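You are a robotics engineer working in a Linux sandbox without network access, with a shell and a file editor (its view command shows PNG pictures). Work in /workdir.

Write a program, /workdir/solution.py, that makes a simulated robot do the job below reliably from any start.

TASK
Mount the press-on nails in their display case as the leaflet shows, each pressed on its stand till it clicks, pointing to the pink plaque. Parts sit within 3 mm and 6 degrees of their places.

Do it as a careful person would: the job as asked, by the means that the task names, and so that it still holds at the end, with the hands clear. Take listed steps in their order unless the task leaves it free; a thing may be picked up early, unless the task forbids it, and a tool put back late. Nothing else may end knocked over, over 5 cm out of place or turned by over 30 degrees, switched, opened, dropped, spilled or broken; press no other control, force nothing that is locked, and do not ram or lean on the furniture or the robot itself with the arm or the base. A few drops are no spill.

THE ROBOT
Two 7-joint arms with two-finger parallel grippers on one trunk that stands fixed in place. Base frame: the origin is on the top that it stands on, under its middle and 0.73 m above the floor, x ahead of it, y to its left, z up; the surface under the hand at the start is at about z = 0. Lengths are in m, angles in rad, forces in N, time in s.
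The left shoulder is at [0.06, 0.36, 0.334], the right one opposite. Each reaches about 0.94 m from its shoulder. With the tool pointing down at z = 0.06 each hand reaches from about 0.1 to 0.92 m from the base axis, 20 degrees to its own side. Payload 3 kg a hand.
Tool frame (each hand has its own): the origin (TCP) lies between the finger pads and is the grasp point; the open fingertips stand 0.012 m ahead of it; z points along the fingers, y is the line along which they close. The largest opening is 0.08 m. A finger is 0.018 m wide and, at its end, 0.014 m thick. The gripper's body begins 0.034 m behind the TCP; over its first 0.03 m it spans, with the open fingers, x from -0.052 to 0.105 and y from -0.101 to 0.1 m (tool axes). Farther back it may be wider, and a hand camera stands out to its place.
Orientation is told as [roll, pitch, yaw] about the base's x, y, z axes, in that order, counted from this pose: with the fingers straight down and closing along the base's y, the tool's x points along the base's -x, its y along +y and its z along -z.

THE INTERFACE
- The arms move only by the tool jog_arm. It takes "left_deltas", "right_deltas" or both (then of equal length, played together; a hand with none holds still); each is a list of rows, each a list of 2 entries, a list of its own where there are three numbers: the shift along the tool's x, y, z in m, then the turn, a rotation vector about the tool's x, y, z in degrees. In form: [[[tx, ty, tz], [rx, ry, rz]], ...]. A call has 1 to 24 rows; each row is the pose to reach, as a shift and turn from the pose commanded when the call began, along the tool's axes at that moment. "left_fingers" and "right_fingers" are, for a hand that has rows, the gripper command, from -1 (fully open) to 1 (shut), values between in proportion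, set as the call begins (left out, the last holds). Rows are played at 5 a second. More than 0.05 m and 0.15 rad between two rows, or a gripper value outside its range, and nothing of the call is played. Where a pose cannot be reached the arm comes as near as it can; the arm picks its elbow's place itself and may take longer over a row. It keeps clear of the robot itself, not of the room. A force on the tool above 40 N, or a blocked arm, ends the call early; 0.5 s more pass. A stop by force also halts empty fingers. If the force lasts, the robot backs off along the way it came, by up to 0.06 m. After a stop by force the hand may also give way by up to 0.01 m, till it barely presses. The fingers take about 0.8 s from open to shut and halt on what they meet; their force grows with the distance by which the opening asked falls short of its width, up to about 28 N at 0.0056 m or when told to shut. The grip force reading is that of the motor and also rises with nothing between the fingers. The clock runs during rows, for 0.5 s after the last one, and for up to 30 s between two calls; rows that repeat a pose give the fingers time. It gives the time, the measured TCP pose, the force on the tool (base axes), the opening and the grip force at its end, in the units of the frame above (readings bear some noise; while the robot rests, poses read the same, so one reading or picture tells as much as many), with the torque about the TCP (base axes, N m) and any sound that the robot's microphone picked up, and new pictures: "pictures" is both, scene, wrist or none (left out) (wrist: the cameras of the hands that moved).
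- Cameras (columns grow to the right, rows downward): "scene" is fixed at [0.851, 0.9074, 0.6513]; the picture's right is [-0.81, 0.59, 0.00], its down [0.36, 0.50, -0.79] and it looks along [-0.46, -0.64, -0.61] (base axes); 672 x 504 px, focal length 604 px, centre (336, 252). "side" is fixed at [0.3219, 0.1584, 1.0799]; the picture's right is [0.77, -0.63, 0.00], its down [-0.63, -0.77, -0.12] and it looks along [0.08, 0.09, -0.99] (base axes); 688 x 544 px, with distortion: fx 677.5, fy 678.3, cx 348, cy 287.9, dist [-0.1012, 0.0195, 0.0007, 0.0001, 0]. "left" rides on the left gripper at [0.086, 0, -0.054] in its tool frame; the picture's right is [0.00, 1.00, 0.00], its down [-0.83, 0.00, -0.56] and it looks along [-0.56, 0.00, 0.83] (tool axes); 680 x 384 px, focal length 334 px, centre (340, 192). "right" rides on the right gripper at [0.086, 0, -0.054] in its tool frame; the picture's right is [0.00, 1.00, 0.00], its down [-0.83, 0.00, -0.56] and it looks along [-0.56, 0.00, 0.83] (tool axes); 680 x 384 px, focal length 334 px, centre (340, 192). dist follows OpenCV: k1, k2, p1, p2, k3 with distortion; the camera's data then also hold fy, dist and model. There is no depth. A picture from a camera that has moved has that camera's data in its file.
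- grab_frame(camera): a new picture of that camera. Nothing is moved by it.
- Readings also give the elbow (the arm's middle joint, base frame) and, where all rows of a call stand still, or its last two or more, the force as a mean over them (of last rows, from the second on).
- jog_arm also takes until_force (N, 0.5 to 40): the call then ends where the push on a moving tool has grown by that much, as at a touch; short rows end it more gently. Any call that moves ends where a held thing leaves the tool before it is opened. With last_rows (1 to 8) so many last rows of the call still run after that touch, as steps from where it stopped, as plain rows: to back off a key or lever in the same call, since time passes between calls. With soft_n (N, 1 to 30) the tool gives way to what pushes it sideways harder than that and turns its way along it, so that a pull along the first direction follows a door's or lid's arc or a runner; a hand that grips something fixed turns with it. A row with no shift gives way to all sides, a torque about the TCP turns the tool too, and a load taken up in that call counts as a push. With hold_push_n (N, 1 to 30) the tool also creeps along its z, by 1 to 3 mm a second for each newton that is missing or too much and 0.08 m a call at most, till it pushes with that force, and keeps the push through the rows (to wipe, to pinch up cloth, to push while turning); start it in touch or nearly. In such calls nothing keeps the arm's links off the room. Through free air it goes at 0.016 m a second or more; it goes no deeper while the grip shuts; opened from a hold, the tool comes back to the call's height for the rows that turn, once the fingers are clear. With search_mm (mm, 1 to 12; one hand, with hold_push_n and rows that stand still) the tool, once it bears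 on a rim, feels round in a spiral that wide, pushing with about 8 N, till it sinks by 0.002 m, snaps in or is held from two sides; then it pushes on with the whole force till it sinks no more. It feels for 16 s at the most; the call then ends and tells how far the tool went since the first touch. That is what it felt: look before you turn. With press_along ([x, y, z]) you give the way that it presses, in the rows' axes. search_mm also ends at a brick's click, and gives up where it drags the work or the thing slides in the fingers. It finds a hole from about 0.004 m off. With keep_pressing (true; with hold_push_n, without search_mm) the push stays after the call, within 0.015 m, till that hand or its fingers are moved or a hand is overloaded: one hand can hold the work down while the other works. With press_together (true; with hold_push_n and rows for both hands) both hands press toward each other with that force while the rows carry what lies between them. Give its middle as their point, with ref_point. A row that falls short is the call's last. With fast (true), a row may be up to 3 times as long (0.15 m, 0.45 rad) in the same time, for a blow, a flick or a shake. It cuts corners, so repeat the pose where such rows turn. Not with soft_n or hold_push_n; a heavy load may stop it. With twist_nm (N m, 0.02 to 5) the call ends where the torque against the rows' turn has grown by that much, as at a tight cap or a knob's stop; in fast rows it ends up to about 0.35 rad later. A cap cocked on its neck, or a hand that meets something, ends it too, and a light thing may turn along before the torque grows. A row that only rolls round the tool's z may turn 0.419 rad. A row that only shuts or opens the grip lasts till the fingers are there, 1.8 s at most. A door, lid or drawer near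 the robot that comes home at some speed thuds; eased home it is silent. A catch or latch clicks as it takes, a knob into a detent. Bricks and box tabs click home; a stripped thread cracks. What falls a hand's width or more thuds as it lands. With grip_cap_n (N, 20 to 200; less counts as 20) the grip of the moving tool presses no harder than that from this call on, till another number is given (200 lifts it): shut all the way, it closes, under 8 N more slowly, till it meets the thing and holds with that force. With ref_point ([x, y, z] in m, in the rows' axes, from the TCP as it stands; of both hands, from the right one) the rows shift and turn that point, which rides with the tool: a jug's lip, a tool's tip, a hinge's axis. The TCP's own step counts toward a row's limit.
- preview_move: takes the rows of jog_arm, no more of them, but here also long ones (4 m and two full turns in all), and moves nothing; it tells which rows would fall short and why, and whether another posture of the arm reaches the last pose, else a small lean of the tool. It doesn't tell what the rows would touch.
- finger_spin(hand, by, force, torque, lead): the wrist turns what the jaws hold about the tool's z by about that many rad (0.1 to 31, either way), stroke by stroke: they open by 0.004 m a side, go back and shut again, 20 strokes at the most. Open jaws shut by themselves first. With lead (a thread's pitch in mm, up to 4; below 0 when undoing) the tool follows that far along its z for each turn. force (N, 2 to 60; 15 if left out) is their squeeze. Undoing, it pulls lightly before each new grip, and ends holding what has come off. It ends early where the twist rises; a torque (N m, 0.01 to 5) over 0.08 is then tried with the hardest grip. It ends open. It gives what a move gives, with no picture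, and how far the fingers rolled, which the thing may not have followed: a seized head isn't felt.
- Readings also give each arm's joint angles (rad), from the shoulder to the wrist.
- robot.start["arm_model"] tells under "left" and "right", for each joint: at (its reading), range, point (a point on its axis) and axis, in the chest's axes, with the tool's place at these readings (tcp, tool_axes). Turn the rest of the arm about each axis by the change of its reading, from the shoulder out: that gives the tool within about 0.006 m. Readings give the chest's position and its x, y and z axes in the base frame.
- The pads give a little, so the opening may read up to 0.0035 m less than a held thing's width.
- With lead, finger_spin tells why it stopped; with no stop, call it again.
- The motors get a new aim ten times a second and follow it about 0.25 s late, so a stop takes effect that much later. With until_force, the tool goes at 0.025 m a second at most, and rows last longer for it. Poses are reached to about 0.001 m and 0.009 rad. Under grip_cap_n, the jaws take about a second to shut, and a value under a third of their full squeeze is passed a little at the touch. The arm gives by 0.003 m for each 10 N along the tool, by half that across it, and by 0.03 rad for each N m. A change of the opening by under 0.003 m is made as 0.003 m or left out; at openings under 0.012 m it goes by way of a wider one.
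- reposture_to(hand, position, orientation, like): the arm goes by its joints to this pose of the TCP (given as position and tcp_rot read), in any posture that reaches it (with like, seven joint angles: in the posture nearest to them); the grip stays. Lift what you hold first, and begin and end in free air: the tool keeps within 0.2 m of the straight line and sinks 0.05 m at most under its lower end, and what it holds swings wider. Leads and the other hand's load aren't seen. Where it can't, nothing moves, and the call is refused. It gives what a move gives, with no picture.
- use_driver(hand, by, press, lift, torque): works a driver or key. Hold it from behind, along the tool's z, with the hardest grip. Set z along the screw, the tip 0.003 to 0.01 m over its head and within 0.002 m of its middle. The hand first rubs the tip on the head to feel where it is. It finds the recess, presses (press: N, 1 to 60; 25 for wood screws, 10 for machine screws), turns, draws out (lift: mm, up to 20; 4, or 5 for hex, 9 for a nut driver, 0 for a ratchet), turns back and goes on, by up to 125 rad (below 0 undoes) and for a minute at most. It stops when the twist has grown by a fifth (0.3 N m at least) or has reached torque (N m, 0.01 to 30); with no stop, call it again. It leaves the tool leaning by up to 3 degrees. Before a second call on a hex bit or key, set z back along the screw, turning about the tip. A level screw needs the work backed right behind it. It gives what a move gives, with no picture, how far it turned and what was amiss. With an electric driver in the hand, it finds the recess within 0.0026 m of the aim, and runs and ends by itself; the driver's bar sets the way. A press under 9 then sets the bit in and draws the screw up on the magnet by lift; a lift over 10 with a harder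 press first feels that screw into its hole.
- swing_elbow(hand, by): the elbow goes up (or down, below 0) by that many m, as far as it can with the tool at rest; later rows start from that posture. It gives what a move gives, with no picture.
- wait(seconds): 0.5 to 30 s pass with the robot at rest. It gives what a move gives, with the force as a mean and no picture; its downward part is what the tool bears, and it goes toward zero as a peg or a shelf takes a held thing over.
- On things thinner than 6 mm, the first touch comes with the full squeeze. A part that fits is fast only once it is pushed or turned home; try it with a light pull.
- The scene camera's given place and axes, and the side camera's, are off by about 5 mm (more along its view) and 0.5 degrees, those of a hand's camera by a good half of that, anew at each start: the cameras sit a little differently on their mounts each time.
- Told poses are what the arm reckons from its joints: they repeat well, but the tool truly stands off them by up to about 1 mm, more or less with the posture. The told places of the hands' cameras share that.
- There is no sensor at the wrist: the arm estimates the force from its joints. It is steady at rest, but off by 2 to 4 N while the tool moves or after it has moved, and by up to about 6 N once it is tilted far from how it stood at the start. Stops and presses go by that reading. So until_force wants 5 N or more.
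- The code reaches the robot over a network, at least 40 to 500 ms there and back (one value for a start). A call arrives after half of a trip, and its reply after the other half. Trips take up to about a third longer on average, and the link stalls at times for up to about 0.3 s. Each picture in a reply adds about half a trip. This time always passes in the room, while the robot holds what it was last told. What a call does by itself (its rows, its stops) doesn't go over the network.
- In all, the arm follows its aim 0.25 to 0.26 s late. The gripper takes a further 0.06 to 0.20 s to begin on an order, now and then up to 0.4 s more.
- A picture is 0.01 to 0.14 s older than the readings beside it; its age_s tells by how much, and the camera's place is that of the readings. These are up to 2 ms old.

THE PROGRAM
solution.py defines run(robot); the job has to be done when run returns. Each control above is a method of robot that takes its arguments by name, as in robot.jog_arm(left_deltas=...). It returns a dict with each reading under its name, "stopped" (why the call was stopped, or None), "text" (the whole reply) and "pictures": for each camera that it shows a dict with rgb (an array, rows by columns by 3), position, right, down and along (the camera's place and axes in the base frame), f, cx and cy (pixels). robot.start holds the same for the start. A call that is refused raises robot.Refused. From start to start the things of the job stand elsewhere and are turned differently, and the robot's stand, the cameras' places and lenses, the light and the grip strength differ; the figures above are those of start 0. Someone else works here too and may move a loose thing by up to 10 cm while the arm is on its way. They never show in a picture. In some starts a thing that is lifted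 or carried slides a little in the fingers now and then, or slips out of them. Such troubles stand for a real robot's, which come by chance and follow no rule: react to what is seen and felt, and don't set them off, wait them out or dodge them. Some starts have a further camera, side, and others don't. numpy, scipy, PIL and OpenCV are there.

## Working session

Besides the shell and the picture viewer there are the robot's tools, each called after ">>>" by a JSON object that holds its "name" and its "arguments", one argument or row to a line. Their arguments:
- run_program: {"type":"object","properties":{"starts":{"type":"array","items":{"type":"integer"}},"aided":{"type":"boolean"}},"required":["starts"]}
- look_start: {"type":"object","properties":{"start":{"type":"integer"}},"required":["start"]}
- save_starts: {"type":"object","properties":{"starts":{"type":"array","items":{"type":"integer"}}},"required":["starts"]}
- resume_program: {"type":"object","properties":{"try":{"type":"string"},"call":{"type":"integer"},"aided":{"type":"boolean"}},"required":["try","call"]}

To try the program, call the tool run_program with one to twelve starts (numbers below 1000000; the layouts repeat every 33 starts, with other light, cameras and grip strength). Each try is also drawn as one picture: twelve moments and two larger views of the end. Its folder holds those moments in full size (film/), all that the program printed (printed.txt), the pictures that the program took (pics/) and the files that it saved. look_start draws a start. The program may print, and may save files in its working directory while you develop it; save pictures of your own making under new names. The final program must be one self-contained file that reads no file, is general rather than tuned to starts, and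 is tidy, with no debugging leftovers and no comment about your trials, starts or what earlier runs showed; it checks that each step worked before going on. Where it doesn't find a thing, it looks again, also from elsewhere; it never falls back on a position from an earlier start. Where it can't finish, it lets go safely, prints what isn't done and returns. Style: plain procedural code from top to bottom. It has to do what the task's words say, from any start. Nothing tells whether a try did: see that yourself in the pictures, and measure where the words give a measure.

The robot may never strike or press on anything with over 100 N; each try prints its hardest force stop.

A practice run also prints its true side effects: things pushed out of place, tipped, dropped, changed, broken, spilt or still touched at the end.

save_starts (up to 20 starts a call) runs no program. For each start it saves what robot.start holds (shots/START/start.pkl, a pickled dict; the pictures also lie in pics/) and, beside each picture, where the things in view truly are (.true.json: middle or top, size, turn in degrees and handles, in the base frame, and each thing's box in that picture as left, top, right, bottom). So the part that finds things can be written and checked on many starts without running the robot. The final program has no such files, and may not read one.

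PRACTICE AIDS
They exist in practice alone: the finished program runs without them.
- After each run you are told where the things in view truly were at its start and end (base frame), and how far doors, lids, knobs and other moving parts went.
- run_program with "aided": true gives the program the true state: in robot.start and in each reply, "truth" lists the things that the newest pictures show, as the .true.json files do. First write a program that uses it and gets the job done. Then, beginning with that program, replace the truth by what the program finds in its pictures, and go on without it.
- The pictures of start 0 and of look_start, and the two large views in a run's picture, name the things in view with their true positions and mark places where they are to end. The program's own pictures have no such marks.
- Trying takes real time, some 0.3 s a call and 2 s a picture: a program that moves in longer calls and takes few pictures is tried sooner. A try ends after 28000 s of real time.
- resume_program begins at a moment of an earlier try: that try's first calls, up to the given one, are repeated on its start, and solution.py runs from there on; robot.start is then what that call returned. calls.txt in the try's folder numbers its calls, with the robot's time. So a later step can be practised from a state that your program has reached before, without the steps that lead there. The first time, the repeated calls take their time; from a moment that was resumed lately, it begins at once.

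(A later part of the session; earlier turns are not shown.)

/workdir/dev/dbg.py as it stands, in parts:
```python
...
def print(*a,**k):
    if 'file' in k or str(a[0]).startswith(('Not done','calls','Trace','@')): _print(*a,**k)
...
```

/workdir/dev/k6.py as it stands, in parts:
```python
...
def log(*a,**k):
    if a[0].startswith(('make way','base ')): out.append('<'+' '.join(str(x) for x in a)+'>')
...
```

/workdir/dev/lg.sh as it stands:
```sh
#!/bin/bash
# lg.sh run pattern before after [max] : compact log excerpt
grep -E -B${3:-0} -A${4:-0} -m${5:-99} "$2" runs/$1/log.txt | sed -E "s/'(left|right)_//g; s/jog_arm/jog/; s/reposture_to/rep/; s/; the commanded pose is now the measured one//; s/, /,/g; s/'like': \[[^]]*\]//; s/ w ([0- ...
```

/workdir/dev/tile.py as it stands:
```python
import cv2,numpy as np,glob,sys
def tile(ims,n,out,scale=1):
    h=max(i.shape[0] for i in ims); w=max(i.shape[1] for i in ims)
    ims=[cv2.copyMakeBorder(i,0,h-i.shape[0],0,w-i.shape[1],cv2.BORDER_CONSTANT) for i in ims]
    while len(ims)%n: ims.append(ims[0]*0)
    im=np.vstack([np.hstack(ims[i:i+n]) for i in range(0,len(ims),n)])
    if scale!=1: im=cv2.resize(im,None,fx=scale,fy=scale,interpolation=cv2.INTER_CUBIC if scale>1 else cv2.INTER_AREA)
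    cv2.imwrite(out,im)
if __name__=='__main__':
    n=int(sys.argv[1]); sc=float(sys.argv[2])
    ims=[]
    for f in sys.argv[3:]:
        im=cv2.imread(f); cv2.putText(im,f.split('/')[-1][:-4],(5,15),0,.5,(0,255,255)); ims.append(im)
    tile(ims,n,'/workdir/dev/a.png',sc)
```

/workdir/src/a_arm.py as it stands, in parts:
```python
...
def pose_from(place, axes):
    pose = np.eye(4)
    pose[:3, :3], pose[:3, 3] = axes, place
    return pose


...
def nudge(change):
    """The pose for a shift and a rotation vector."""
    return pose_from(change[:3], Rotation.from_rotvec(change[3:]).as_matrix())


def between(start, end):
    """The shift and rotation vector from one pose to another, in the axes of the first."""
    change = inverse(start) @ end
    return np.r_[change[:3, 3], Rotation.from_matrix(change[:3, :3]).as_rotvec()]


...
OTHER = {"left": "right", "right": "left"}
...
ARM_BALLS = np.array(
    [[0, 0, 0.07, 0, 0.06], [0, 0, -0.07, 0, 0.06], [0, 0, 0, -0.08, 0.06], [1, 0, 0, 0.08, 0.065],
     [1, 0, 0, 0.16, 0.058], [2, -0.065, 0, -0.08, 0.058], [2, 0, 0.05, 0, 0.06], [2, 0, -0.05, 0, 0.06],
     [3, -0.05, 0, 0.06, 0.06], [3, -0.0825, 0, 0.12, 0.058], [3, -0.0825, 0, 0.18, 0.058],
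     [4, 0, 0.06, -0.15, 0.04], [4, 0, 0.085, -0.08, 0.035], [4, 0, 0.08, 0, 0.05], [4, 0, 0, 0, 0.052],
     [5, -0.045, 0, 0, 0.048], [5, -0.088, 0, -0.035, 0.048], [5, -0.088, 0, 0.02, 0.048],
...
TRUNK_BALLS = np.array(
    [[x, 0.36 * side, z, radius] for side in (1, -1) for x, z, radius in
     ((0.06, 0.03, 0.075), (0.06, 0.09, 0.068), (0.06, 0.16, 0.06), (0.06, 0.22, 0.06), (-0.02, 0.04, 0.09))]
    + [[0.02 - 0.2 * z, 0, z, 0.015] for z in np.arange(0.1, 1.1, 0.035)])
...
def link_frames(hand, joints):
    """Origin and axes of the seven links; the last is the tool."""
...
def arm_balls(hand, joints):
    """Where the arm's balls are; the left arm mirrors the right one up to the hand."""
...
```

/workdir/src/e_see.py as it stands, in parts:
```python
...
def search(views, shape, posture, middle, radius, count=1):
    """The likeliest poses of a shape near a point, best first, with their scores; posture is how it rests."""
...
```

```bash
cd /workdir/dev && cat off.py k6.py k7.py && cat > /tmp/g.py <<'E'
from rv import *
seen=set()
for d in sorted(glob.glob('/workdir/runs/0[23]*/log.txt')):
    for l in open(d):
        if "would meet the robot's body" in l or 'meet the other' in l:
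            m=re.search(r"jog_arm (\w) .*-> [\d.]+ (\[[^]]*\]) (\[[^]]*\]).* w [\d.]+ (\[[^]]*\]).*short by ([\d.]+)",l)
            if not m: continue
            hand='left' if m[1]=='l' else 'right'; q=np.array(eval(m[4]))
            key=(d,tuple(np.round(eval(m[2]),2)))
            if key in seen: continue
            seen.add(key)
            c=arm_balls(hand,q); r=ARM_BALLS[:,4]
            g=np.linalg.norm(c[4:,None]-TRUNK_BALLS[:,:3],axis=-1)-r[4:,None]-TRUNK_BALLS[:,3]
            i,j=np.unravel_index(g.argmin(),g.shape)
            print(d[14:26],hand,m[2],m[3],'gap %.3f'%g.min(),'ball',ARM_BALLS[i+4].round(3).tolist(),'trunk',TRUNK_BALLS[j].round(3).tolist(),'short',m[5],'other' in l)
E
cp /tmp/g.py g1.py; python3 g1.py
```

```text
# offline harness: program pieces + dataset views
import sys,glob,pickle,re,ast,time; sys.path.insert(0,'/workdir/dev')
for f in sorted(glob.glob('/workdir/src/*.py')): exec(compile(open(f).read(),f,'exec'))
def log(*a,**k): pass
from data import *
from tile import tile
np.set_printoptions(suppress=True,linewidth=200,precision=2)
TRUE={'nail display base':'base','clear cover':'cover','leaflet':'leaflet','nail drying block':'rack'}
def true_things(T):
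    out={}; k=0
    for t in T:
        n=TRUE.get(t['name']) or (t['name'].split()[0] if 'tip' in t['name'] else None)
        if t['name']=='nail stand': n='stand %d'%k; k+=1
        if n: out[n]=at(*t['centre'][:2],t['centre'][2] if n in NAILS else t['foot_top_z'][0],math.radians(t['yaw']))
    return out
REST={True:[-1.3,-.1,0,2.3,0,.95,-.8],False:[.15,-.95,0,2.85,0,1.25,-.6]}
def setup(recs):
    near=recs[0]['near']; side=SIDE[near]
    state.update(near=near,along=np.array([1,side,0])/2**.5,inward=np.array([1,-side,0])/2**.5,mount={h:CAMERA for h in SIDE},things={},placed={},held=None,failed=[],home={}); state.update({'last seen':{},'free ribs':[],'clicked':False,'base arranged':False,'rng':np.random.default_rng(0)})
    state['table tint']={h:np.float32([.22,.03,4.8]) for h in SIDE}
def view_of(r):
    h=r['hand']; tool=pose_from(*r['pose']) if isinstance(r['pose'],tuple) else r['pose']
    state['reading']={h+'_position':tool[:3,3],h+'_tcp_rot':Rotation.from_matrix((tool@DOWNWARD)[:3,:3]).as_euler('xyz'),h+'_width':r['width'],OTHER[h]+'_joint angles':REST[OTHER[h]==state['near']]}
    v=make_view(r['pic'],h); v['tag']=r['tag']; v['hand']=h; return v
COL=dict(table=(200,170,255),white=(255,255,255),dark=(40,40,40),plaque=(255,0,255),cover=(150,150,100),gold=(0,200,255),wood=(20,70,140),red=(0,0,255),blue=(255,0,0),green=(0,160,0),purple=(160,0,130))
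def tint_pic(v): return (sum(v['tints'][k][...,None]*np.float32(c) for k,c in COL.items())*(.5+.5*v['open'][...,None])).astype('uint8')
def draw(v,items,box=None,z=1,gam=.7):
    im=(255*(v['rgb'][...,::-1]/255)**gam).astype('uint8')
    if box is None: box=(0,0,680,384)
    x0,y0,w,h=[int(b) for b in box]; im=cv2.copyMakeBorder(im,200,200,200,200,0)[y0+200:y0+200+h,x0+200:x0+200+w]
    im=cv2.resize(im,None,fx=z,fy=z,interpolation=cv2.INTER_CUBIC)
    for shape,pose,*c in items:
        own,_,_=outline(v,shape,pose)
        for p in project(v,placed(pose,own)): cv2.circle(im,tuple(np.int32(((p-(x0,y0)+.5)*z-.5)*16)),int(8*z**.5),c[0] if c else (0,255,0),-1,cv2.LINE_AA,4)
    return im
def around(v,pose,w,h=None):
    h=h or w; c=project(v,pose[:3,3]).clip((-100+w/2,-100+h/2),(780-w/2,484-h/2)); return (c[0]-w/2,c[1]-h/2,w,h)
def prepared(s,keep=lambda r:True,run='023'):
    recs,T=dataset(s,run); setup(recs)
    for h in SIDE:
        rs=[r for r in recs if r['hand']==h]
        use=[r for r in rs if r['width']>.07][:2]+[r for r in rs if r['tag'].startswith('hover') and r['width']<.05][-3:]
        if use: calibrate(h,[view_of(r) for r in use])
    return [view_of(r) for r in recs if keep(r)],true_things(T)
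def slim(v,*t): return dict(v,tints={k:v['tints'][k] for k in t})
def report(groups):
    E=[]
    for G in groups:
        d=G['pose'][:3,3]-G['true'][:3,3]; tool=G['views'][0]['tool']; f=-tool[:2,1]; y=tool[:2,1]/np.linalg.norm(tool[:2,1]); x=np.array([-y[1],y[0]])
        E.append([1000*d[:2]@x,1000*d[:2]@y,1000*d[2],math.degrees(wrap(yaw_of(G['pose'])-yaw_of(G['true']))),G['ag']])
    E=np.array(E); print('toward camera, lateral, z, yaw, ag: mean',E.mean(0),'sd',E.std(0),'max',np.abs(E).max(0),'min ag %.2f'%E[:,4].min()); return E
# offline: walk through the job with the planner only
from k4 import *
def log(*a,**k):
    if a[0].startswith(('make way','base ')): out.append('<'+' '.join(str(x) for x in a)+'>')
def slide(plan):
    state['things'].update(moved_to(plan['name'],plan['goal'])); out.append('SLIDE %s %s%.1f'%(plan['name'],plan['hand'][0],plan['cost']))
def pick(plan):
    n=plan['name']; th=state['things']; out.append('%s%s%.1f'%(n[0].upper(),plan['hand'][0],plan['cost']))
    if n in NAILS and is_on_rib(th[n]): rib=inverse(th['rack'])@th[n]; state['free ribs'].append(rib); state['rib way']=rib[:3,1]
    state['held']=dict(plan,misses=0); return True
def set_down(goals): h=state['held']; state['things'][h['name']]=h['goal']; state['held']=None; out.append('down')
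def install(name,place): state['placed'][name]=place; state['held']=None; note('base',state['things']['base'])
look=check_hold=lambda *a:None
import off
for k in 'log slide pick set_down install look check_hold'.split(): setattr(off,k,globals()[k])
if __name__=='__main__':
  for s in map(int,sys.argv[1:]):
    th=layout(s); state['things']=th; state['home']=dict(th); out=[]; t0=time.time(); arrange_base()
    try:
        for _ in range(40):
            if not steps_left(): break
            work_on(*steps_left()[0][1:])
    except Trouble as e: out.append('!!! '+str(e))
    print(s,state['near'][0],*out,'%.0fs'%(time.time()-t0),flush=True)
from k6 import *
import k6,off
def upto(s,stopname):
    th=layout(s); state['things']=th; state['home']=dict(th); k6.out=[]
    arrange_base()
    for _ in range(40):
        try:
            if not steps_left(): break
            work_on(*steps_left()[0][1:])
        except Trouble as e: print(e); break
    return th
def why(hand,tool,planes,opening):
    way=[at(z=r)@tool for r in (0,.03,.06)]
    fi=ball_gap(way,finger_balls(opening),planes); hb=ball_gap(way,HAND_BALLS,planes)
    o='fi %.3f hb %.3f'%(fi,hb)
    for t in (tool,HOVER@tool):
        j=postures(hand,t); j=j[np.abs(j[:,2])<1.5]
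        if not len(j): o+=' | no ik'; continue
        sl=np.minimum(j-LOW,HIGH-j).min(1); own=own_gap(hand,j,rest_posture(OTHER[hand])); rm=room_gap(hand,j,planes)
        k=np.minimum(np.minimum(sl/.14,own/.028),1+(rm-.003)/.02).argmax(); o+=' | sl %.2f own %.3f room %.3f'%(sl[k],own[k],rm[k])
    return o
028_start16/ right [0.1675, -0.1932, 0.1246] [0.0, 0.0, 1.0] gap 0.026 ball [6.0, 0.09, 0.0, -0.06, 0.025] trunk [0.06, -0.36, 0.16, 0.06] short 0.006 False
028_start16/ right [0.1635, -0.1992, 0.1246] [0.0, 0.004, 2.046] gap 0.047 ball [6.0, 0.0, 0.07, -0.072, 0.03] trunk [0.06, -0.36, 0.22, 0.06] short 0.008 False
028_start16/ right [0.1579, -0.2074, 0.1249] [-0.004, 0.003, 3.093] gap 0.037 ball [6.0, 0.0, 0.07, -0.072, 0.03] trunk [0.06, -0.36, 0.22, 0.06] short 0.009 False
028_start16/ right [0.1573, -0.2084, 0.1251] [-0.002, 0.0, -2.145] gap 0.067 ball [6.0, -0.034, 0.0, -0.052, 0.02] trunk [0.06, -0.36, 0.16, 0.06] short 0.008 False
028_start16/ right [0.2542, -0.3204, 0.1247] [0.002, 0.002, 0.199] gap 0.026 ball [6.0, 0.09, 0.0, -0.06, 0.025] trunk [0.06, -0.36, 0.16, 0.06] short 0.006 False
028_start16/ right [0.2469, -0.3218, 0.1251] [0.0, 0.002, 1.246] gap 0.047 ball [6.0, 0.0, 0.07, -0.072, 0.03] trunk [0.06, -0.36, 0.22, 0.06] short 0.008 False
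028_start16/ right [0.2268, -0.3258, 0.1247] [0.0, 0.002, 2.293] gap 0.027 ball [6.0, 0.0, 0.07, -0.072, 0.03] trunk [0.06, -0.36, 0.22, 0.06] short 0.007 False
028_start16/ right [0.2379, -0.324, 0.1249] [0.0, 0.002, -2.939] gap 0.068 ball [6.0, -0.034, 0.0, -0.052, 0.02] trunk [0.06, -0.36, 0.16, 0.06] short 0.009 False
028_start16/ left [0.14, -0.2018, 0.1252] [0.002, 0.001, 1.099] gap 0.006 ball [6.0, 0.09, 0.0, -0.06, 0.025] trunk [0.06, -0.36, 0.16, 0.06] short 0.008 True
028_start16/ left [0.1345, -0.214, 0.1254] [-0.002, 0.0, 2.147] gap 0.022 ball [6.0, 0.0, 0.07, -0.072, 0.03] trunk [0.06, -0.36, 0.22, 0.06] short 0.004 False
028_start16/ left [0.1354, -0.2117, 0.1253] [-0.004, 0.002, -2.04] gap 0.054 ball [6.0, -0.034, 0.0, -0.052, 0.02] trunk [0.06, -0.36, 0.16, 0.06] short 0.006 True
028_start16/ left [0.1354, -0.212, 0.1247] [0.003, 0.0, -0.998] gap 0.024 ball [6.0, 0.0, -0.07, -0.072, 0.03] trunk [0.06, -0.36, 0.22, 0.06] short 0.004 True
028_start16/ right [0.0922, -0.0633, 0.1251] [0.0, -0.003, -0.602] gap -0.003 ball [6.0, 0.09, 0.0, -0.06, 0.025] trunk [-0.014, 0.0, 0.17, 0.015] short 0.005 False
028_start16/ right [0.0709, -0.049, 0.1247] [-0.003, 0.0, 1.492] gap 0.003 ball [4.0, 0.0, 0.0, 0.0, 0.052] trunk [-0.042, 0.0, 0.31, 0.015] short 0.007 False
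028_start16/ left [0.1083, 0.0003, 0.1246] [0.001, 0.002, -0.002] gap -0.004 ball [6.0, 0.09, 0.0, -0.06, 0.025] trunk [-0.014, 0.0, 0.17, 0.015] short 0.01 False
028_start16/ left [0.1354, -0.0, 0.1251] [0.004, 0.0, 1.047] gap 0.003 ball [4.0, 0.0, 0.08, 0.0, 0.05] trunk [-0.042, 0.0, 0.31, 0.015] short 0.009 False
033_start0/l right [0.0884, 0.2301, 0.113] [0.002, -0.149, 2.307] gap 0.032 ball [6.0, -0.034, 0.0, -0.052, 0.02] trunk [0.06, 0.36, 0.16, 0.06] short 0.007 False
033_start6/l right [0.2317, 0.2734, 0.1168] [-0.007, 0.16, -1.753] gap 0.042 ball [6.0, 0.0, -0.083, -0.052, 0.018] trunk [0.06, 0.36, 0.16, 0.06] short 0.017 False
033_start8/l left [0.1137, -0.2446, 0.0929] [0.0, -0.452, -1.571] gap 0.040 ball [6.0, -0.034, 0.0, -0.052, 0.02] trunk [0.06, -0.36, 0.16, 0.06] short 0.008 False
033_start8/l left [0.1154, -0.2454, 0.0922] [0.003, -0.452, -2.353] gap 0.040 ball [6.0, -0.034, 0.0, -0.052, 0.02] trunk [0.06, -0.36, 0.16, 0.06] short 0.008 False
033_start8/l left [0.1155, -0.2458, 0.1178] [0.004, -0.452, -2.442] gap 0.042 ball [6.0, -0.034, 0.0, -0.052, 0.02] trunk [0.06, -0.36, 0.16, 0.06] short 0.002 False
033_start8/l left [0.1148, -0.2461, 0.0915] [0.003, -0.454, -2.098] gap 0.039 ball [6.0, -0.034, 0.0, -0.052, 0.02] trunk [0.06, -0.36, 0.16, 0.06] short 0.007 False
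```

```bash
cd /workdir/dev && cat > g1.py <<'E'
from rv import *
seen=set()
for d in sorted(glob.glob('/workdir/runs/0[23]*/log.txt')):
    J={}
    for l in open(d):
        m=re.search(r"^\d+ (?:jog_arm|reposture_to) (\w) .*-> [\d.]+ (\[[^]]*\]) (\[[^]]*\]).* w [\d.]+ (\[[^]]*\])",l)
        if not m: continue
        hand='left' if m[1]=='l' else 'right'; q=np.array(eval(m[4])); J[hand]=q
        if "would meet the robot's body" in l or 'meet the other' in l:
            key=(d,tuple(np.round(eval(m[2]),2)))
            if key in seen or OTHER[hand] not in J: continue
            seen.add(key)
            c=arm_balls(hand,q); r=ARM_BALLS[:,4]
            O=np.vstack([TRUNK_BALLS,np.c_[arm_balls(OTHER[hand],J[OTHER[hand]]),r][:5],np.c_[c,r][:5]])
            g=np.linalg.norm(c[11:,None]-O[:,:3],axis=-1)-r[11:,None]-O[:,3]
            i,j=np.unravel_index(g.argmin(),g.shape)
            print(d[14:26],hand[0],m[2],'gap %.3f'%g.min(),'ball',ARM_BALLS[i+11].round(3).tolist(),c[i+11].round(2),'O',j-len(TRUNK_BALLS),O[j].round(2).tolist(),'other' in l, J[OTHER[hand]][0])
E
python3 g1.py
```

```text
028_start16/ r [0.1675, -0.1932, 0.1246] gap 0.024 ball [5.0, -0.088, 0.0, 0.02, 0.048] [ 0.17 -0.19  0.31] O 6 [0.11, -0.31, 0.33, 0.06] False 0.155
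028_start16/ r [0.1635, -0.1992, 0.1246] gap 0.019 ball [5.0, -0.088, 0.0, 0.02, 0.048] [ 0.16 -0.2   0.31] O 5 [0.08, -0.29, 0.33, 0.06] False 0.155
028_start16/ r [0.1579, -0.2074, 0.1249] gap 0.014 ball [5.0, -0.088, 0.0, 0.02, 0.048] [ 0.16 -0.21  0.31] O 5 [0.07, -0.29, 0.33, 0.06] False 0.155
028_start16/ r [0.1573, -0.2084, 0.1251] gap 0.015 ball [5.0, -0.088, 0.0, 0.02, 0.048] [ 0.16 -0.21  0.31] O 6 [0.12, -0.32, 0.33, 0.06] False 0.155
028_start16/ r [0.2542, -0.3204, 0.1247] gap 0.024 ball [5.0, -0.088, 0.0, 0.02, 0.048] [ 0.25 -0.32  0.31] O 6 [0.13, -0.36, 0.33, 0.06] False 0.155
028_start16/ r [0.2469, -0.3218, 0.1251] gap 0.018 ball [5.0, -0.088, 0.0, 0.02, 0.048] [ 0.25 -0.32  0.31] O 5 [0.12, -0.33, 0.33, 0.06] False 0.155
028_start16/ r [0.2268, -0.3258, 0.1247] gap 0.011 ball [5.0, -0.088, 0.0, 0.02, 0.048] [ 0.23 -0.33  0.31] O 5 [0.11, -0.31, 0.33, 0.06] False 0.155
028_start16/ r [0.2379, -0.324, 0.1249] gap 0.015 ball [5.0, -0.088, 0.0, 0.02, 0.048] [ 0.24 -0.32  0.31] O 6 [0.13, -0.38, 0.33, 0.06] False 0.155
028_start16/ l [0.14, -0.2018, 0.1252] gap 0.006 ball [6.0, 0.09, 0.0, -0.06, 0.025] [ 0.1  -0.28  0.19] O -32 [0.06, -0.36, 0.16, 0.06] True -1.175
028_start16/ l [0.1345, -0.214, 0.1254] gap 0.013 ball [5.0, -0.088, 0.0, 0.02, 0.048] [ 0.13 -0.21  0.31] O 0 [0.12, -0.33, 0.33, 0.06] False -1.175
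028_start16/ l [0.1354, -0.2117, 0.1253] gap 0.015 ball [5.0, -0.088, 0.0, 0.02, 0.048] [ 0.14 -0.21  0.31] O 0 [0.12, -0.33, 0.33, 0.06] True -1.175
028_start16/ l [0.1354, -0.212, 0.1247] gap 0.015 ball [5.0, -0.088, 0.0, 0.02, 0.048] [ 0.13 -0.21  0.31] O 0 [0.12, -0.33, 0.33, 0.06] True -1.175
028_start16/ r [0.0922, -0.0633, 0.1251] gap -0.003 ball [6.0, 0.09, 0.0, -0.06, 0.025] [ 0.02 -0.01  0.18] O -27 [-0.01, 0.0, 0.17, 0.02] False 0.157
028_start16/ r [0.0709, -0.049, 0.1247] gap 0.003 ball [4.0, 0.0, 0.0, 0.0, 0.052] [0.02 0.02 0.33] O -23 [-0.04, 0.0, 0.31, 0.02] False 0.157
028_start16/ l [0.1083, 0.0003, 0.1246] gap -0.004 ball [6.0, 0.09, 0.0, -0.06, 0.025] [0.02 0.   0.18] O -27 [-0.01, 0.0, 0.17, 0.02] False -1.236
028_start16/ l [0.1354, -0.0, 0.1251] gap 0.003 ball [4.0, 0.0, 0.08, 0.0, 0.05] [0.02 0.02 0.33] O -23 [-0.04, 0.0, 0.31, 0.02] False -1.236
033_start0/l r [0.0884, 0.2301, 0.113] gap 0.025 ball [5.0, -0.088, 0.0, 0.02, 0.048] [0.11 0.21 0.3 ] O 0 [0.13, 0.34, 0.33, 0.06] False -1.23
033_start6/l r [0.2317, 0.2734, 0.1168] gap 0.034 ball [5.0, -0.088, 0.0, 0.02, 0.048] [0.23 0.24 0.3 ] O 0 [0.13, 0.34, 0.33, 0.06] False -1.216
033_start8/l l [0.1137, -0.2446, 0.0929] gap 0.040 ball [6.0, -0.034, 0.0, -0.052, 0.02] [ 0.11 -0.25  0.15] O -32 [0.06, -0.36, 0.16, 0.06] False -1.269
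033_start8/l l [0.1154, -0.2454, 0.0922] gap 0.040 ball [6.0, -0.034, 0.0, -0.052, 0.02] [ 0.11 -0.25  0.15] O -32 [0.06, -0.36, 0.16, 0.06] False -1.269
033_start8/l l [0.1155, -0.2458, 0.1178] gap 0.042 ball [6.0, -0.034, 0.0, -0.052, 0.02] [ 0.11 -0.25  0.18] O -32 [0.06, -0.36, 0.16, 0.06] False -1.269
033_start8/l l [0.1148, -0.2461, 0.0915] gap 0.039 ball [6.0, -0.034, 0.0, -0.052, 0.02] [ 0.11 -0.25  0.15] O -32 [0.06, -0.36, 0.16, 0.06] False -1.269
```

```bash
cd /workdir/dev && cat > g2.py <<'E'
from rv import *
def fk(h,q): return pose_from(*link_frames(h,q)[6])
def jac(h,q):
    T=fk(h,q); return np.stack([between(T,fk(h,q+1e-5*e))/1e-5 for e in np.eye(7)],1)
def minnorm(h,q,T,W=np.ones(7)):
    T0=fk(h,q); d=between(T0,T)
    for k in list(np.linspace(0,1,13)[1:])+[1,1]:
        J=jac(h,q)*W; q=q+W*(np.linalg.pinv(J)@between(fk(h,q),T0@nudge(k*d)))
    return q
def swivel(h,q):
    F=link_frames(h,q); s,e,w=F[0][0],F[2][0],F[4][0]; n=(w-s)/np.linalg.norm(w-s); u=np.array([0,0,1.])-n[2]*n; u/=np.linalg.norm(u)
    return math.atan2((e-s)@np.cross(n,u),(e-s)@u)
rows=[]
for d in sorted(glob.glob('/workdir/runs/033*/log.txt')):
    J={}; seen=set()
    for l in open(d):
        m=re.search(r"^\d+ (jog_arm|reposture_to) (\w) .*-> [\d.]+ (\[[^]]*\]) (\[[^]]*\]).* w [\d.]+ (\[[^]]*\])",l)
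        if not m: continue
        hand='left' if m[2]=='l' else 'right'; q=np.array(eval(m[5])); p=J.get(hand); J[hand]=q
        if m[1]=='jog_arm' and p is not None and np.linalg.norm(fk(hand,p)[:3,3]-fk(hand,q)[:3,3])>.04:
            key=tuple(np.round(q,1))
            if key in seen: continue
            seen.add(key)
            pr=minnorm(hand,p,fk(hand,q)); rows.append((np.abs(pr-q).max(),d[18:25],hand[0],p,q-p,pr-p,swivel(hand,p),swivel(hand,q),swivel(hand,pr)))
rows.sort(key=lambda r:-r[0]); print(len(rows),np.percentile([r[0] for r in rows],[50,90,99]))
for r in rows[:14]+rows[60:64]: print(r[1],r[2],r[3],'\n    real',r[4],'minnorm',r[5],'swivel %.3f -> %.3f (%.3f)'%r[6:])
E
python3 g2.py
```

```text
478 [0.01 0.02 0.1 ]
start1/ l [ 1.18 -0.09 -0.31  2.85  2.35 -0.3   1.63] 
    real [-2.37 -0.21  2.48  0.01 -0.06  0.36  0.25] minnorm [-0.22  0.22  0.09  0.34 -1.99 -0.08  1.91] swivel -0.029 -> 0.259 (0.033)
start1/ l [-0.59 -0.14  0.76  2.79 -2.61 -0.24 -0.58] 
    real [-0.55  0.39  0.34  0.1   0.42  0.41 -0.7 ] minnorm [-0.75  0.5   0.48  0.14  0.51  0.51 -0.88] swivel 0.097 -> -0.226 (-0.350)
start1/ l [-1.1   0.28  1.07  2.89 -2.21  0.21 -1.28] 
    real [ 0.43 -0.44 -0.25 -0.08 -0.31 -0.45  0.59] minnorm [ 0.5  -0.43 -0.29 -0.1  -0.43 -0.45  0.74] swivel -0.258 -> 0.117 (0.100)
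start6/ r [ 0.96  0.1  -0.15  2.67  0.12  0.52  0.17] 
    real [-0.14  0.23  0.15 -0.04  0.03 -0.19 -0.03] minnorm [-0.04  0.23  0.06 -0.04  0.12 -0.19 -0.09] swivel -0.016 -> -0.003 (-0.031)
start0/ l [ 0.14 -0.11  0.28  2.78  0.1   0.98  0.02] 
    real [ 0.09  0.23 -0.1  -0.01 -0.05 -0.22  0.04] minnorm [-0.01  0.23 -0.01 -0.01 -0.07 -0.22  0.06] swivel 0.031 -> -0.021 (-0.033)
start12 l [-0.59  0.04 -0.    2.6  -0.3   0.42 -1.98] 
    real [-0.07  0.19  0.03 -0.03 -0.22 -0.16  0.19] minnorm [ 0.03  0.19 -0.06 -0.02 -0.16 -0.17  0.15] swivel 0.000 -> -0.005 (0.015)
start12 l [ 0.86  0.04  0.07  2.7  -0.02  0.4   0.15] 
    real [ 0.1   0.24 -0.09 -0.03  0.04 -0.2  -0.04] minnorm [ 0.01  0.24 -0.03 -0.03 -0.05 -0.2   0.03] swivel -0.003 -> 0.007 (-0.012)
start6/ l [ 0.22 -0.08  0.13  2.75 -0.02  0.72 -0.07] 
    real [ 0.09  0.22 -0.09 -0.01 -0.04 -0.21  0.04] minnorm [-0.    0.22 -0.01 -0.01 -0.07 -0.21  0.06] swivel 0.011 -> -0.006 (-0.017)
start10 l [ 0.09 -0.06 -0.07  2.85 -0.02  0.35 -2.05] 
    real [-0.09  0.22  0.09 -0.03 -0.01 -0.19  0.01] minnorm [-0.    0.22  0.02 -0.03  0.06 -0.19 -0.04] swivel -0.004 -> -0.003 (0.008)
start10 l [-0.35  0.09  0.06  2.62  0.14  0.72 -2.92] 
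    real [-0.09  0.17  0.08 -0.02 -0.02 -0.15 -0.04] minnorm [-0.    0.17  0.01 -0.02  0.01 -0.14 -0.06] swivel -0.005 -> -0.037 (-0.018)
start12 l [ 1.68  1.47 -1.49  2.85  1.13  2.04 -0.74] 
    real [-0.07 -0.09  0.2  -0.03  0.16 -0.15  0.03] minnorm [-0.05 -0.01  0.2  -0.03  0.19 -0.07  0.01] swivel 1.478 -> 1.398 (1.482)
start9/ r [ 0.71  0.12  0.14  2.61 -0.34  0.66 -0.4 ] 
    real [ 0.1   0.16 -0.11 -0.03 -0.07 -0.13  0.07] minnorm [ 0.02  0.17 -0.04 -0.03 -0.11 -0.12  0.09] swivel 0.017 -> 0.007 (0.028)
start12 l [-0.74 -0.04  0.09  2.65  0.    0.53 -2.31] 
    real [-0.07  0.2   0.05 -0.   -0.07 -0.19  0.04] minnorm [-0.    0.2  -0.01 -0.   -0.04 -0.19  0.02] swivel 0.003 -> -0.023 (-0.012)
start12 l [-0.33  0.13 -0.21  2.45  0.04  0.56 -2.23] 
    real [-0.09  0.17  0.09  0.    0.01 -0.17 -0.01] minnorm [-0.02  0.17  0.03  0.    0.06 -0.17 -0.04] swivel 0.027 -> 0.036 (0.055)
start0/ r [ 0.91  0.75  0.3   1.84 -0.31  0.35 -3.28] 
    real [-0.07 -0.14  0.08  0.04  0.03  0.11 -0.02] minnorm [-0.05 -0.14  0.06  0.04  0.05  0.11 -0.03] swivel 0.204 -> 0.214 (0.204)
start3/ r [ 0.64  1.13  0.92  1.25 -0.41  1.01  1.82] 
    real [ 0.03  0.08 -0.06 -0.   -0.01 -0.09 -0.02] minnorm [ 0.02  0.08 -0.05 -0.01 -0.03 -0.09 -0.01] swivel 0.797 -> 0.784 (0.800)
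start12 l [ 0.41  0.38  0.02  2.53 -0.03  0.24 -3.2 ] 
    real [-0.03 -0.21  0.03  0.04  0.01  0.17 -0.01] minnorm [-0.01 -0.21  0.01  0.04  0.02  0.17 -0.01] swivel -0.007 -> -0.009 (-0.006)
start2/ l [ 1.35  0.57  0.05  2.05  0.45  0.52 -1.78] 
    real [ 0.   -0.15 -0.01  0.03 -0.06  0.12  0.07] minnorm [ 0.02 -0.15 -0.03  0.03 -0.05  0.12  0.06] swivel -0.028 -> -0.016 (-0.008)
```

```bash
cd /workdir && for s in 3 4 5 7 8 10; do echo "== $s"; W=230 dev/lg.sh 033_start$s "TROUBLE.*slipped" 3 0 | grep -v "^# fits\|^--"; done
```

```text
== 3
# confirm base agreement 0.61 moved [-0.3 5.5 0.7 mm 0.0 -0.0 -3.5 deg] | err 0.7 0.8 6.4 yaw -0 tilt 0 true tilt 0
59 jog r {(6,[[0.0091,0.0071,0.0645],[0.8724,-0.041,3.3726]]),'until_force': 12} -> 130.0 [0.2672,0.3743,0.1153] [0.004,-0.248,1.915] F [0.4,-1.6,2.1] w 0.0 ['stopped in row 2 (right hand): the held thing left the tool']
# TROUBLE stand in hole 1 the stand 1 slipped out of the fingers
105 jog l {(2,[[0.0042,-0.0,-0.0045],[0.0,0.0,0.0]])} -> 224.1 [0.5879,0.3893,0.1201] [0.002,0.75,0.52] F [-0.6,0.4,0.0] w 0.0111 []
# carry cost 0.2
106 rep l {'position': [0.283,0.411,0.129],} -> 226.5 [0.3906,0.4179,0.1351] [0.034,0.742,0.421] F [-1.3,-1.2,-0.7] w 0.0 ['heard: thud','stopped (left hand): the held thing left the tool']
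# TROUBLE stand in hole 2 the stand 4 slipped out of the fingers
193 jog l {(2,[[0.0027,-0.0,-0.0049],[0.0,0.0,0.0]])} -> 388.1 [0.4179,-0.0137,0.1197] [0.0,0.501,2.878] F [0.5,-0.1,-2.7] w 0.0111 []
# carry cost 0.2
194 rep l {'position': [0.436,0.469,0.111],} -> 390.8 [0.4854,0.1366,0.1014] [-0.022,0.374,-2.459] F [1.9,1.9,-0.3] w 0.0 ['stopped (left hand): the held thing left the tool']
# TROUBLE stand in hole 4 the stand 0 slipped out of the fingers
# confirm base agreement 0.66 moved [0.4 0.0 0.3 mm -0.0 -0.0 -0.0 deg] | err 0.2 -0.5 7.0 yaw -1 tilt 0 true tilt 0
367 jog r {(5,[[-0.0271,0.0004,0.0585],[0.2186,-0.3431,-0.531]]),'until_force': 12} -> 710.0 [0.2628,0.3749,0.1185] [-0.003,0.438,-0.453] F [0.6,-1.7,0.3] w 0.0 ['heard: thud','stopped in row 3 (right hand): the held thing left th
# TROUBLE red nail the red slipped out of the fingers
== 4
# confirm base agreement 0.63 moved [-0.6 -0.4 0.7 mm -0.0 0.0 0.3 deg] | err 0.1 0.7 5.9 yaw 0 tilt 0 true tilt 0
349 jog r {(5,[[0.0087,-0.0008,0.0638],[-0.0548,0.8744,-0.752]]),'until_force': 12} -> 719.9 [0.34,0.3905,0.0929] [0.0,-0.134,2.059] F [0.6,-0.5,-0.8] w 0.0 ['stopped in row 5 (right hand): the held thing left the tool']
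# TROUBLE red nail the red slipped out of the fingers
== 5
60 jog l {(5,[[0.0374,0.0,-0.0685],[0.0,0.0,0.0]])} -> 126.3 [0.4795,0.3984,0.1152] [0.0,0.499,-1.047] F [-0.9,-0.5,-0.4] w 0.0067 []
# carry cost 0.9
61 rep l {'position': [0.276,0.236,0.129],} -> 126.9 [0.4796,0.3983,0.1143] [0.0,0.498,-1.047] F [-0.6,-0.9,0.4] w 0.0 ['stopped (left hand): the held thing left the tool']
# TROUBLE stand in hole 1 the stand 1 slipped out of the fingers
== 7
# after grip [0.3 -0.4 -0.0 mm 0.0 0.1 0.0 deg] 0.0108
109 jog r {(5,[[-0.003,-0.0,-0.0116],[0.0,0.0,0.0]])} -> 178.3 [0.4489,0.0801,0.0365] [0.0,-0.251,1.309] F [-0.2,-1.3,-0.9] w 0.0108 []
110 jog r {(5,[[-0.0193,-0.0,-0.0756],[0.0,0.0,0.0]])} -> 179.6 [0.449,0.0799,0.1129] [0.0,-0.253,1.309] F [-1.6,-0.9,0.5] w 0.0 ['stopped in row 4 (right hand): the held thing left the tool']
# TROUBLE stand in hole 3 the stand 3 slipped out of the fingers
== 8
182 jog r {(5,[[0.0656,-0.0,-0.0421],[0.0,0.0,0.0]])} -> 340.1 [0.1158,-0.2452,0.119] [-0.005,1.0,0.782] F [2.2,2.9,0.6] w 0.0108 []
# carry cost 0.8
183 rep r {'position': [0.256,-0.235,0.138],} -> 342.6 [0.2557,-0.2344,0.1386] [-0.458,1.025,0.698] F [3.0,3.8,-0.8] w 0.0 ['heard: thud','stopped (right hand): the held thing left the tool']
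# TROUBLE stand in hole 5 the stand 0 slipped out of the fingers
== 10
# after grip [0.2 0.4 0.3 mm 0.0 0.1 0.0 deg] 0.011
89 jog l {(4,[[-0.003,0.0,-0.0116],[0.0,0.0,0.0]])} -> 154.6 [0.3809,0.4298,0.0366] [0.002,-0.251,3.142] F [-0.2,-1.2,-1.0] w 0.011 []
90 jog l {(5,[[-0.0193,0.0,-0.0756],[0.0,0.0,0.0]])} -> 155.9 [0.3805,0.43,0.1152] [0.0,-0.249,3.142] F [-1.0,-2.0,0.6] w 0.0 ['stopped in row 5 (left hand): the held thing left the tool']
# TROUBLE stand in hole 3 the stand 3 slipped out of the fingers
```

```bash
cd /workdir && ls runs/033_start5 runs/033_start5/film | head -40; for s in 5 7 8 3 4; do echo "== $s"; grep -E "^# (found|make way|TROUBLE|plan|confirm [srw])" runs/033_start$s/log.txt | grep -B7 -m1 "is out of reach" | cut -c1-200; done
```

```text
runs/033_start5:
calls.txt
film
film.png
log.txt
pics
printed.txt
solution.py
views.pkl

runs/033_start5/film:
00_0s.png
01_15s.png
02_20s.png
03_33s.png
04_75s.png
05_81s.png
06_94s.png
07_100s.png
08_117s.png
09_138s.png
10_147s.png
11_160s.png
== 5
# found stand 1 | err -6.8 11.2 17.0 yaw 0 tilt 0 true tilt 103
# plan stand 1 right cost 2.7 lean 0.25
# confirm stand 1 agreement 0.30 moved [-0.2 -1.5 0.0 mm -0.0 0.0 -0.0 deg] | err -8.2 11.7 17.1 yaw 0 tilt 0 true tilt 103
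# confirm stand 1 agreement 0.24 moved [0.0 -0.6 0.0 mm -0.0 0.0 0.0 deg] | err -8.8 11.8 17.1 yaw 0 tilt 0 true tilt 103
# TROUBLE stand in hole 1 the stand 1 isn't where it was
# found stand 1 | err 0.2 -1.5 -1.7 yaw 0 tilt 102 true tilt 103
# make way stand 1 inf -> 30.0 None
# TROUBLE stand in hole 1 the stand 1 is out of reach
== 7
# TROUBLE stand in hole 3 the right hand fell short: stopped in row 8 (right hand): the force on the tool changed by as much as was asked; the commanded pose now lies on the row's line, as far along a
# plan stand 3 right cost 1.8 lean -0.25
# confirm stand 3 agreement 0.74 moved [1.0 0.3 0.0 mm -0.0 -0.0 -0.0 deg] | err 0.1 -0.0 1.0 yaw 0 tilt 0 true tilt 0
# confirm stand 3 agreement 0.66 moved [-0.2 -0.4 0.0 mm 0.0 0.0 -0.0 deg] | err 0.5 -0.3 1.0 yaw 0 tilt 0 true tilt 0
# TROUBLE stand in hole 3 the stand 3 slipped out of the fingers
# found stand 3 | err 1.6 -0.1 -1.0 yaw 0 tilt 101 true tilt 103
# make way stand 3 inf -> 30.0 None
# TROUBLE stand in hole 3 the stand 3 is out of reach
== 8
# make way stand 0 7.2 -> 7.2 None
# plan stand 0 right cost 7.2 lean 1.00
# confirm stand 0 agreement 0.80 moved [-0.8 0.3 0.0 mm -0.0 -0.0 0.0 deg] | err -0.9 -0.8 0.6 yaw 0 tilt 0 true tilt 0
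# confirm stand 0 agreement 0.69 moved [0.3 -0.0 0.1 mm -0.0 0.0 0.0 deg] | err -0.7 -0.6 0.7 yaw 0 tilt 0 true tilt 0
# TROUBLE stand in hole 5 the stand 0 slipped out of the fingers
# found stand 0 | err -0.3 0.6 -1.0 yaw 0 tilt 102 true tilt 103
# make way stand 0 inf -> 30.0 None
# TROUBLE stand in hole 5 the stand 0 is out of reach
== 3
# confirm stand 2 agreement 0.61 moved [0.1 -0.1 0.7 mm 0.0 0.0 0.0 deg] | err 0.2 1.3 0.9 yaw 0 tilt 0 true tilt 0
# plan red right cost 2.9 lean 0.45
# confirm red agreement 0.91 moved [0.5 1.0 -0.0 mm 0.5 -0.0 -0.0 deg] | err -0.2 0.7 0.0 yaw -0 tilt 1 true tilt 1
# confirm red agreement 0.90 moved [0.1 -0.3 0.2 mm 0.7 0.0 -0.1 deg] | err 0.1 0.4 0.2 yaw -0 tilt 1 true tilt 1
# TROUBLE red nail the red slipped out of the fingers
# found red | err 0.1 -0.7 0.1 yaw 1 tilt 180 true tilt 180
# make way red inf -> 30.0 None
# TROUBLE red nail the red is out of reach
== 4
# confirm stand 4 agreement 0.51 moved [-0.3 -0.0 -0.0 mm 0.0 -0.0 -0.0 deg] | err -0.7 0.3 0.5 yaw 0 tilt 0 true tilt 0
# plan red right cost 1.8 lean -0.15
# confirm red agreement 0.89 moved [-0.5 -0.8 -0.0 mm 1.1 -0.0 0.3 deg] | err 0.8 0.4 -0.1 yaw -0 tilt 1 true tilt 1
# confirm red agreement 0.79 moved [0.0 0.2 0.4 mm 0.8 -0.2 -0.1 deg] | err 0.8 0.3 0.4 yaw -0 tilt 2 true tilt 1
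# TROUBLE red nail the red slipped out of the fingers
# found red | err 0.5 -1.8 -0.1 yaw 2 tilt 180 true tilt 180
# make way red inf -> 30.0 None
# TROUBLE red nail the red is out of reach
```

```bash
cd /workdir && python3 -c "
import cv2,numpy as np,glob
ims=[cv2.imread(sorted(glob.glob('runs/033_start%d/film/*.png'%s))[-1]) for s in (5,7,8,3,4,9)]
print([i.shape for i in ims])
h=min(i.shape[0] for i in ims); w=min(i.shape[1] for i in ims)
ims=[cv2.resize(i,(600,450)) for i in ims]
cv2.imwrite('/tmp/v.png',np.vstack([np.hstack(ims[:3]),np.hstack(ims[3:])]))"
```

```text
[(400, 640, 3), (400, 640, 3), (400, 640, 3), (400, 640, 3), (400, 640, 3), (400, 640, 3)]
```

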